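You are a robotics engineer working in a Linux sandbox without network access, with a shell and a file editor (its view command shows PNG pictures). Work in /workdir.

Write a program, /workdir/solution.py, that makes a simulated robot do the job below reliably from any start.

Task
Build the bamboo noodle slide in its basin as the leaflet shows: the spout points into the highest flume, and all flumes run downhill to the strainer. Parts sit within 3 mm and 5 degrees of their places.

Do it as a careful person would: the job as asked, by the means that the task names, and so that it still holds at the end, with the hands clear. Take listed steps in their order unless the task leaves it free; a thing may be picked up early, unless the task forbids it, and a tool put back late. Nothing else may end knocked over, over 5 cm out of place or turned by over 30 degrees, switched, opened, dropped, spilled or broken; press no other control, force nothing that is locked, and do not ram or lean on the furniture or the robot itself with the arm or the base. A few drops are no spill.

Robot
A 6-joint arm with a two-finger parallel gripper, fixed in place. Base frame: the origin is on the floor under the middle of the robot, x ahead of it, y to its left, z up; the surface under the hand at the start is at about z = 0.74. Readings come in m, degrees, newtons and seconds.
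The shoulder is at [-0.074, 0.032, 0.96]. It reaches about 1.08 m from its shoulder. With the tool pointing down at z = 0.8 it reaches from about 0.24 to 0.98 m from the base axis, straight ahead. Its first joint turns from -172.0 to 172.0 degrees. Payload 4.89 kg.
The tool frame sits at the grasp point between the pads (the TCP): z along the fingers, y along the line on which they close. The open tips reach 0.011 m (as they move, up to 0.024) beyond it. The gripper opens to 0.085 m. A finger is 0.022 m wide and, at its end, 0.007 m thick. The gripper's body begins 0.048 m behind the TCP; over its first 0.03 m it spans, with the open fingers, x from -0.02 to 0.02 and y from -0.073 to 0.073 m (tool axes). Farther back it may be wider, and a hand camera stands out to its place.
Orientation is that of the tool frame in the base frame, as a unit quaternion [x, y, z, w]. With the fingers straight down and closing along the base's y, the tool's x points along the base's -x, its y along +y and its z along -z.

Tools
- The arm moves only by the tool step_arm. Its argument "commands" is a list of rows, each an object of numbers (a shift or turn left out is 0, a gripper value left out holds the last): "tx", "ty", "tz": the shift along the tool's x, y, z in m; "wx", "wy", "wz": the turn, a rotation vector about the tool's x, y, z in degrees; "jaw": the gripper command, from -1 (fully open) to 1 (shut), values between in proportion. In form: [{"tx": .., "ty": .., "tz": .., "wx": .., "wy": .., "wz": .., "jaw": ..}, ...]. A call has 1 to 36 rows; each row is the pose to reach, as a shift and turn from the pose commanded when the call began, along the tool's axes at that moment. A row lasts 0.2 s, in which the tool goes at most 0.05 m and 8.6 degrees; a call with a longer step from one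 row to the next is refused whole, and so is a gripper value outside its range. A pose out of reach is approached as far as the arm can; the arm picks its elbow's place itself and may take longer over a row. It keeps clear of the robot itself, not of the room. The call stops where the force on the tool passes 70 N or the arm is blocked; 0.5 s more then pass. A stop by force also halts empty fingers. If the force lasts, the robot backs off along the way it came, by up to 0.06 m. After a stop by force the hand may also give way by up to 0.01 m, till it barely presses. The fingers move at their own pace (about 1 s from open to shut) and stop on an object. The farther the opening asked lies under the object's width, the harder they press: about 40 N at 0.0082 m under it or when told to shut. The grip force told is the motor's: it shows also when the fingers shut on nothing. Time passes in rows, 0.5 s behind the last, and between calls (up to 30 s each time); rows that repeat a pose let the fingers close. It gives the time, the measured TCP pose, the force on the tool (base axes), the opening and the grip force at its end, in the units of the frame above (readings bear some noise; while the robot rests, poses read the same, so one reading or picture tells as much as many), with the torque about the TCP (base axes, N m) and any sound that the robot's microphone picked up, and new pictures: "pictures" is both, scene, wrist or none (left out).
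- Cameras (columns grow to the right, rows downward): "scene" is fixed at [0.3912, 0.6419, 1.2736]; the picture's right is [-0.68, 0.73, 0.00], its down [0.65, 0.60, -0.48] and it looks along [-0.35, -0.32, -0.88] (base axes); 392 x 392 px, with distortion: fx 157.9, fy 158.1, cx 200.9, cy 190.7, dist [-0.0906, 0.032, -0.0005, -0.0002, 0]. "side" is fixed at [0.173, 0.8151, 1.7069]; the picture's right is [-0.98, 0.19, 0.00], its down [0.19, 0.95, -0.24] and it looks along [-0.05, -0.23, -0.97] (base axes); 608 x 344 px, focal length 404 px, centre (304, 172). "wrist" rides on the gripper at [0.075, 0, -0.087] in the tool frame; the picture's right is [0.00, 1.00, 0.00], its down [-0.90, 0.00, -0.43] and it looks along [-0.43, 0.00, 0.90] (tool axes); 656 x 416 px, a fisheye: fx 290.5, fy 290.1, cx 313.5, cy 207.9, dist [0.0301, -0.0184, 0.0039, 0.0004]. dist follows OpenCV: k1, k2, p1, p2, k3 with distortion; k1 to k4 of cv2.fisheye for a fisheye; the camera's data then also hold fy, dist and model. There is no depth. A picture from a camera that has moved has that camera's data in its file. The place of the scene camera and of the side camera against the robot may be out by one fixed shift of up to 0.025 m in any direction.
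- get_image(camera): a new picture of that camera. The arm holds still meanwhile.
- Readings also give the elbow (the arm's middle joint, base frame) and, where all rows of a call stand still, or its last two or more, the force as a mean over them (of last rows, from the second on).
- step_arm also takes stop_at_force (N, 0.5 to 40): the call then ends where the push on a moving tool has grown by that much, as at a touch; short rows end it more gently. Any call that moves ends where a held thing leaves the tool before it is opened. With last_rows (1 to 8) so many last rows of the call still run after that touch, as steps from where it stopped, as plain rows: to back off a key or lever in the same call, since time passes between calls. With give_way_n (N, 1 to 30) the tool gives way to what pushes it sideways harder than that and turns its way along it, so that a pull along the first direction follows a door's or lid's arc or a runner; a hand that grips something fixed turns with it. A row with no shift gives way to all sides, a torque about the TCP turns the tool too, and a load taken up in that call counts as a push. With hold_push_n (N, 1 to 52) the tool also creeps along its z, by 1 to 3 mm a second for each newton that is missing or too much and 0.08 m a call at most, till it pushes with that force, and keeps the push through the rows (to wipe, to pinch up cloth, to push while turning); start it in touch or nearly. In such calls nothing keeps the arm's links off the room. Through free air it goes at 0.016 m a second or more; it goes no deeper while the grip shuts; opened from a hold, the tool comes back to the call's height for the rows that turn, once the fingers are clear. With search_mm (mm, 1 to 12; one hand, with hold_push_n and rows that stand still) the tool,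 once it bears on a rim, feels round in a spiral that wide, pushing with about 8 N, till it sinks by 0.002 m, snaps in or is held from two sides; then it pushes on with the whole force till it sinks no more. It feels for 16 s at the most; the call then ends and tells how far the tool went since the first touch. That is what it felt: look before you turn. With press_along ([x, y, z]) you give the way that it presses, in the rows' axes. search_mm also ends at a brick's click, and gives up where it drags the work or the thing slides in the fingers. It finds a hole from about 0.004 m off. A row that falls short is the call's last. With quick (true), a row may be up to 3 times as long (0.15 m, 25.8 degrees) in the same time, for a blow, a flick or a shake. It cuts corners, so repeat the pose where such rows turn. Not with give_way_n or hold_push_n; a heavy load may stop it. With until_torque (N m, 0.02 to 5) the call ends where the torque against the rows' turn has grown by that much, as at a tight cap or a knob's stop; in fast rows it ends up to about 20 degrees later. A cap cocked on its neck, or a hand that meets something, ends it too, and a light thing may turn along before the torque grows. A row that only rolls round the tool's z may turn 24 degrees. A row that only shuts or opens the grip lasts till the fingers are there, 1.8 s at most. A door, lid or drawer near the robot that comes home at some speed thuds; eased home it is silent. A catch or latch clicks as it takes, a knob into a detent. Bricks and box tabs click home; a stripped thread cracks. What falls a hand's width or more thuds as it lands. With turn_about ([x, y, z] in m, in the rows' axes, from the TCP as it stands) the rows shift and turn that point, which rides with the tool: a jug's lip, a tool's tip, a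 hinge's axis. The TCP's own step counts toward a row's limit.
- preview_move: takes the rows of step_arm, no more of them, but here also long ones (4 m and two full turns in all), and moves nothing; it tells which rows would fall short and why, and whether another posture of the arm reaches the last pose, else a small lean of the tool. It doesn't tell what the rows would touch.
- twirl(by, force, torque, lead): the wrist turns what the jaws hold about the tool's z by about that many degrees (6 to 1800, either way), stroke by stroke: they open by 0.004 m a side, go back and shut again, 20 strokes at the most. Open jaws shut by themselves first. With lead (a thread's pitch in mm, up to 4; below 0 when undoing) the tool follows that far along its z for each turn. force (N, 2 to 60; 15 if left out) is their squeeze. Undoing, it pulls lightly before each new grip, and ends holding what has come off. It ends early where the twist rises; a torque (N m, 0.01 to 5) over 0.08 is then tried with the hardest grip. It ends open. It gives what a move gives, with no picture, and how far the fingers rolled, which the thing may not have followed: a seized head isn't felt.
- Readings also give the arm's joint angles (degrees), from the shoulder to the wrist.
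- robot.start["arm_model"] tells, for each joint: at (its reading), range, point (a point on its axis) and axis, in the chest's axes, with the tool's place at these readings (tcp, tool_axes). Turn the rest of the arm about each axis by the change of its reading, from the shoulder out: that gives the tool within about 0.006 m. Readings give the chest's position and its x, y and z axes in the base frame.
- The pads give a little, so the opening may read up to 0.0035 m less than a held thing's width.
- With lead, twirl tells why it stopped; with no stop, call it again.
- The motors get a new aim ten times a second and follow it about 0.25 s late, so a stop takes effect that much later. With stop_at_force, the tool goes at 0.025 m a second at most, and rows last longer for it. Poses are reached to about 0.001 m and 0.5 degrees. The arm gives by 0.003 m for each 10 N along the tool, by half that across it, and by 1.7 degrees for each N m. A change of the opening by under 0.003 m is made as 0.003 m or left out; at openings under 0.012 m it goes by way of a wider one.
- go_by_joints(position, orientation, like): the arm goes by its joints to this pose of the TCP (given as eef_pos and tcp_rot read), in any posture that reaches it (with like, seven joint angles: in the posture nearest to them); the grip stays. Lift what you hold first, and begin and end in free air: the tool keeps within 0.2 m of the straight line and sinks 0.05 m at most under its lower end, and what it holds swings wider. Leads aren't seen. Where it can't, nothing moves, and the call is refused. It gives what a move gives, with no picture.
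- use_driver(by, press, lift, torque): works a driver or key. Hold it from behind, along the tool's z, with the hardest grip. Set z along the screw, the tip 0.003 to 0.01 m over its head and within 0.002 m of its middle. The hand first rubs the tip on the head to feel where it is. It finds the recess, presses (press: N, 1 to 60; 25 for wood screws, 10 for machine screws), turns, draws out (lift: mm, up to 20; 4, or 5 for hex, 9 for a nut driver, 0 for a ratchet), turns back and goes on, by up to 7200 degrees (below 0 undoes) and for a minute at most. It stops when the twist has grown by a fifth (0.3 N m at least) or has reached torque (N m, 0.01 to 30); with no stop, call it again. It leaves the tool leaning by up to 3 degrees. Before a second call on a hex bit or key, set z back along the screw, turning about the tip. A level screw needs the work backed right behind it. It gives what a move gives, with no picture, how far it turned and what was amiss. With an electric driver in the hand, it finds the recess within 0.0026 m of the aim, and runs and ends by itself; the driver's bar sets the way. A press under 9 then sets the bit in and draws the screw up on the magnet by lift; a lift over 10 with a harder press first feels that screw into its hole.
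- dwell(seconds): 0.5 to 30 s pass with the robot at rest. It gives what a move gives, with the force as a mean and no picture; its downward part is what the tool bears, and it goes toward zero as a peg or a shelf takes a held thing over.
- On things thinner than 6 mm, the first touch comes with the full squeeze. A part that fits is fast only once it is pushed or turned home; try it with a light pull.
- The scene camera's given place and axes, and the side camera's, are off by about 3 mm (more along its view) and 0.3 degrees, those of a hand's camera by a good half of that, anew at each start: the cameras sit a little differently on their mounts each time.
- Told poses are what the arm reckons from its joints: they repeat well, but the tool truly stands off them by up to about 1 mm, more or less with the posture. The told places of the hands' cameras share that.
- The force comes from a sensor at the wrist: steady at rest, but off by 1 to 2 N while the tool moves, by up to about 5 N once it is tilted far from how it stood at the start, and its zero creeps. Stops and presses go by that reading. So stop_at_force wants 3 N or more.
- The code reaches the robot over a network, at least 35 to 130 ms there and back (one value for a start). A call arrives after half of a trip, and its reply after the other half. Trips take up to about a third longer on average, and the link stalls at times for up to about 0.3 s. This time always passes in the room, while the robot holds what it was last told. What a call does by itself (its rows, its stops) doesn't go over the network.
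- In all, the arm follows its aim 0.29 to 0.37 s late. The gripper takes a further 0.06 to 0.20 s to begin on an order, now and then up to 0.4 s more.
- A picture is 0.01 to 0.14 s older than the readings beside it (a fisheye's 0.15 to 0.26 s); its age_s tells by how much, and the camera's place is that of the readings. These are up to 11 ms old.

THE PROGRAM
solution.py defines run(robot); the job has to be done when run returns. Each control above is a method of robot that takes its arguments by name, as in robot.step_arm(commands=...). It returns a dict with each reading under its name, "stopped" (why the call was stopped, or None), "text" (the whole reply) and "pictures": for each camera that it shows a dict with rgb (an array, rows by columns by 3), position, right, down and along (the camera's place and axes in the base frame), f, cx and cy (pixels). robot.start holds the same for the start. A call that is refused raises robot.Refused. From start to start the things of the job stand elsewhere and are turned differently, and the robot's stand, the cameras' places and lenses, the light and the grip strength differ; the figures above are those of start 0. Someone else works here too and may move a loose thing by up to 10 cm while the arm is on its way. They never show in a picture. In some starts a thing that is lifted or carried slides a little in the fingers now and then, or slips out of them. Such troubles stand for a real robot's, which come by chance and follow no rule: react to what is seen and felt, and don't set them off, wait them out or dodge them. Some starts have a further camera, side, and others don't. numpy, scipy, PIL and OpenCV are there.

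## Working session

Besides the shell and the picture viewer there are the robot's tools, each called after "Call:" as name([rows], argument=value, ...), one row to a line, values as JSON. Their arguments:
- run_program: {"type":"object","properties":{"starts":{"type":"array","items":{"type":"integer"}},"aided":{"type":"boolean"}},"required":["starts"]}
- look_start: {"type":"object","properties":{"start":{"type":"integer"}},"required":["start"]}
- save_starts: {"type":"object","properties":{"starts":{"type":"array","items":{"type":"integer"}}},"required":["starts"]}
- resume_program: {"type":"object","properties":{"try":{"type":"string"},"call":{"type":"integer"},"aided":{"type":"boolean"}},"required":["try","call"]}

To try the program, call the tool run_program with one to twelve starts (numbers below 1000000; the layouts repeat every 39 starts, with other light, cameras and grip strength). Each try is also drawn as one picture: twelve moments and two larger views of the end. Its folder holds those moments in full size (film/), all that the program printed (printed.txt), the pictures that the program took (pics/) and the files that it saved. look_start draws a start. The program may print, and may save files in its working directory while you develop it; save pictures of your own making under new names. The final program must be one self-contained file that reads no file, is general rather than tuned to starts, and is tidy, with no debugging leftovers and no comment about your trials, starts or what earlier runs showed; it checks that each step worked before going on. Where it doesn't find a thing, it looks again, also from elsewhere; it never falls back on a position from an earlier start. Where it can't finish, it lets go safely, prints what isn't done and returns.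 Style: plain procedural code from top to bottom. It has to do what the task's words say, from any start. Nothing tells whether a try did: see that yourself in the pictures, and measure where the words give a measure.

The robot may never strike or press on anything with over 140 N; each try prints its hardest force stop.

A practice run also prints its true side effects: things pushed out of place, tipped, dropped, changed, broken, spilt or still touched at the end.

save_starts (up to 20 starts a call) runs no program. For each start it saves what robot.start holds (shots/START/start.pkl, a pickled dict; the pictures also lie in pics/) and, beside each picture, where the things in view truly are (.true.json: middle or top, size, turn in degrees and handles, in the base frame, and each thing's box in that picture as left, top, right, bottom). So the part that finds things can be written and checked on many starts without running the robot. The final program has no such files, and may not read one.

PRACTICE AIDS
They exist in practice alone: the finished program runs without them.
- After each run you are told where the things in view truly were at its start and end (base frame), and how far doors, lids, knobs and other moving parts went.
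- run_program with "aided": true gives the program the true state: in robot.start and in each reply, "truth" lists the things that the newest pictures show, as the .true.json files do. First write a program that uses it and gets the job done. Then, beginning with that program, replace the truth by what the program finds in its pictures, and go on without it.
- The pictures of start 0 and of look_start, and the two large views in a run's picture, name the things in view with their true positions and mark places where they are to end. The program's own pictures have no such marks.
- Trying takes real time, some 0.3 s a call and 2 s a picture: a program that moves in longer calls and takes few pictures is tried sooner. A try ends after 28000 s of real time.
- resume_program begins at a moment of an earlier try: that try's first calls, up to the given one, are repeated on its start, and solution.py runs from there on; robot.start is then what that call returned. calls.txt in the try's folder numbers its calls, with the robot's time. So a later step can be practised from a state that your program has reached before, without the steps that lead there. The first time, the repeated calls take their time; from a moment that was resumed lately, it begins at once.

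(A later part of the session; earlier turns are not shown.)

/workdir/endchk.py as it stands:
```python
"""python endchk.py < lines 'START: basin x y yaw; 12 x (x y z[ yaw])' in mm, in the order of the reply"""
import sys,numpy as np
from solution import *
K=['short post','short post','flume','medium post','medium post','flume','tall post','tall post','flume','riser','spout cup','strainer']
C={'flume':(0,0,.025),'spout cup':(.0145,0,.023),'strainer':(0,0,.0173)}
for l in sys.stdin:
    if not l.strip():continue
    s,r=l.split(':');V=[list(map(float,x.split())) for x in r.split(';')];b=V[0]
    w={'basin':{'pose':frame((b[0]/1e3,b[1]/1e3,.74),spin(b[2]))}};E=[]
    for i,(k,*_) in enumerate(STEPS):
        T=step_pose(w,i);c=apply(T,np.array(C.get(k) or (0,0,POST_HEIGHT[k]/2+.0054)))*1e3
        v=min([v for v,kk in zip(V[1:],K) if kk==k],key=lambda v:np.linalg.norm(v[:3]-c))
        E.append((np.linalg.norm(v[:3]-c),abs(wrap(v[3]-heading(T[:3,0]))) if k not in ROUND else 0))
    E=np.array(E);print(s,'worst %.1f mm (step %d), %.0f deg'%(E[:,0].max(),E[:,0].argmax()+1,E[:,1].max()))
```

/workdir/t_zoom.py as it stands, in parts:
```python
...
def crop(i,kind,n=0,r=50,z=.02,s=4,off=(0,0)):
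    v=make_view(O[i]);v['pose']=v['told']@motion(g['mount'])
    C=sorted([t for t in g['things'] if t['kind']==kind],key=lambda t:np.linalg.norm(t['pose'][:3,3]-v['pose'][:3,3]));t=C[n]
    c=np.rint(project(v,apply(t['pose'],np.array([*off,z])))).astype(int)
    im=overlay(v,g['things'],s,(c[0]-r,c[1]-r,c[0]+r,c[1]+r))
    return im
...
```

```bash
cd /workdir && python endchk.py <<'E'
2040: 297 566 -92;225 491 767;229 571 767;228 532 801 87;347 475 788;267 480 788;306 478 843 177;357 517 809;360 597 809;359 557 885 -93;364 658 837;362 643 939 -93;238 628 765
2041: 194 612 96;254 697 767;262 617 767;172 699 843 5;132 695 788;211 703 788;258 656 801 -85;128 652 809;136 573 809;132 613 885 95;142 511 837;140 527 939 95;262 561 765
2042: 533 351 44;636 356 767;579 301 767;586 423 843 -46;615 394 788;559 451 788;607 329 801 -136;523 428 809;465 372 809;494 400 885 44;422 329 837;432 339 939 44;534 266 765
2043: 207 643 -91;137 567 767;138 647 767;218 555 843 179;259 555 788;179 556 788;138 607 801 89;267 596 810;269 676 809;268 637 885 -91;270 737 837;270 723 939 -92;145 704 765
2044: 188 657 -100;121 671 767;107 592 767;186 568 843 170;147 575 788;225 561 788;114 632 801 80;241 601 809;255 680 809;248 640 885 -100;266 739 837;263 724 939 -100;137 727 765
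2045: 247 597 -94;173 524 767;178 604 767;254 508 843 176;294 506 788;214 511 788;176 564 801 86;305 547 809;311 626 809;308 587 885 -94;315 688 837;314 674 939 -94;188 661 765
2046: 298 538 -84;237 454 767;230 534 767;320 452 843 -175;360 456 788;281 449 788;234 494 801 95;364 499 809;356 578 809;360 539 885 -84;351 639 837;352 625 939 -84;230 592 765
2047: 193 560 -91;123 484 767;125 564 767;204 472 843 179;164 473 788;244 471 788;123 524 801 89;253 512 809;255 593 809;254 552 885 -92;258 653 837;257 639 939 -91;132 621 765
2048: 230 603 -90;161 605 767;161 525 767;243 515 843 -180;204 515 788;284 515 788;161 565 801 90;291 637 809;292 556 809;292 597 885 -90;292 698 837;292 684 939 -90;167 663 765
2049: 238 532 -86;170 529 767;175 449 767;173 490 801 94;218 442 788;298 448 788;257 445 843 -176;298 570 809;303 490 809;300 530 885 -86;293 630 837;294 616 939 -86;171 587 765
2050: 238 533 -81;170 525 767;183 446 767;265 448 843 -171;305 454 788;226 442 788;176 485 801 99;306 497 809;294 576 809;300 536 885 -81;285 637 837;287 622 939 -81;168 582 765
2051: 226 611 -90;158 613 767;157 533 767;158 573 801 90;199 523 788;279 523 788;239 523 843 180;288 564 809;288 644 809;288 605 885 -90;288 705 837;288 690 939 -91;164 670 765
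E
python - <<'E'
from PIL import Image,ImageDraw
import glob
im=Image.new('RGB',(4*400,3*260))
for n,d in enumerate(sorted(glob.glob('/workdir/runs/040_*'))):
    f=sorted(glob.glob(d+'/pics/*wrist.png'))[-1]
    p=Image.open(f).convert('RGB').crop((130,90,530,350));ImageDraw.Draw(p).text((3,3),d[-4:],fill='red');im.paste(p,(n%4*400,n//4*260))
im.save('/workdir/v/ends.png')
E
cmp solution.py runs/040_start2051/solution.py && echo "same file as tried"
```

```text
2040 worst 2.0 mm (step 7), 1 deg
2041 worst 1.7 mm (step 12), 1 deg
2042 worst 1.0 mm (step 7), 0 deg
2043 worst 1.5 mm (step 7), 1 deg
2044 worst 1.5 mm (step 12), 0 deg
2045 worst 1.5 mm (step 1), 0 deg
2046 worst 1.8 mm (step 1), 1 deg
2047 worst 1.7 mm (step 11), 1 deg
2048 worst 1.4 mm (step 1), 0 deg
2049 worst 1.2 mm (step 11), 0 deg
2050 worst 0.9 mm (step 3), 0 deg
2051 worst 1.5 mm (step 12), 1 deg
same file as tried
```

View /workdir/v/ends.png

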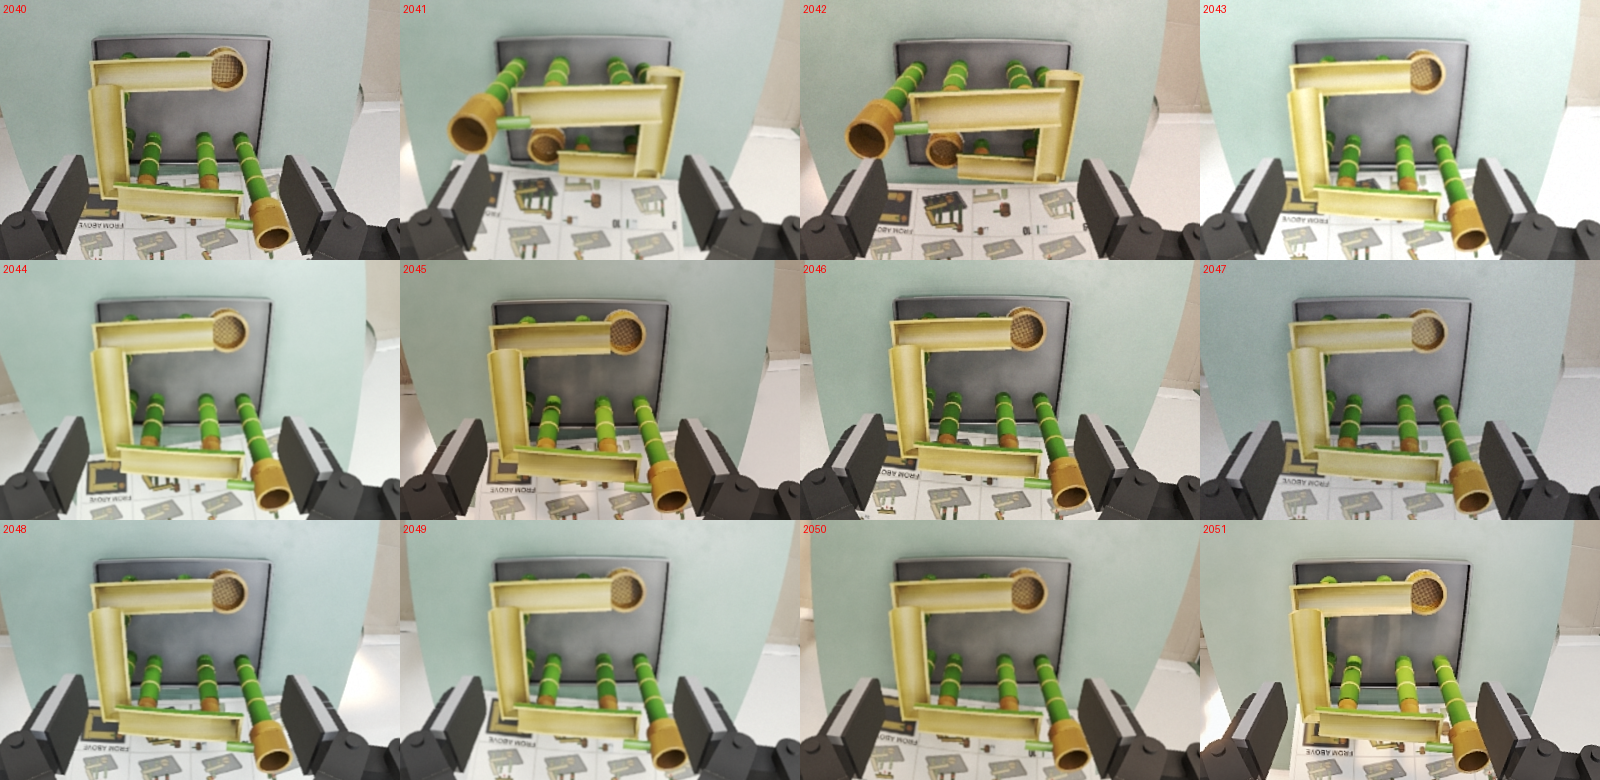

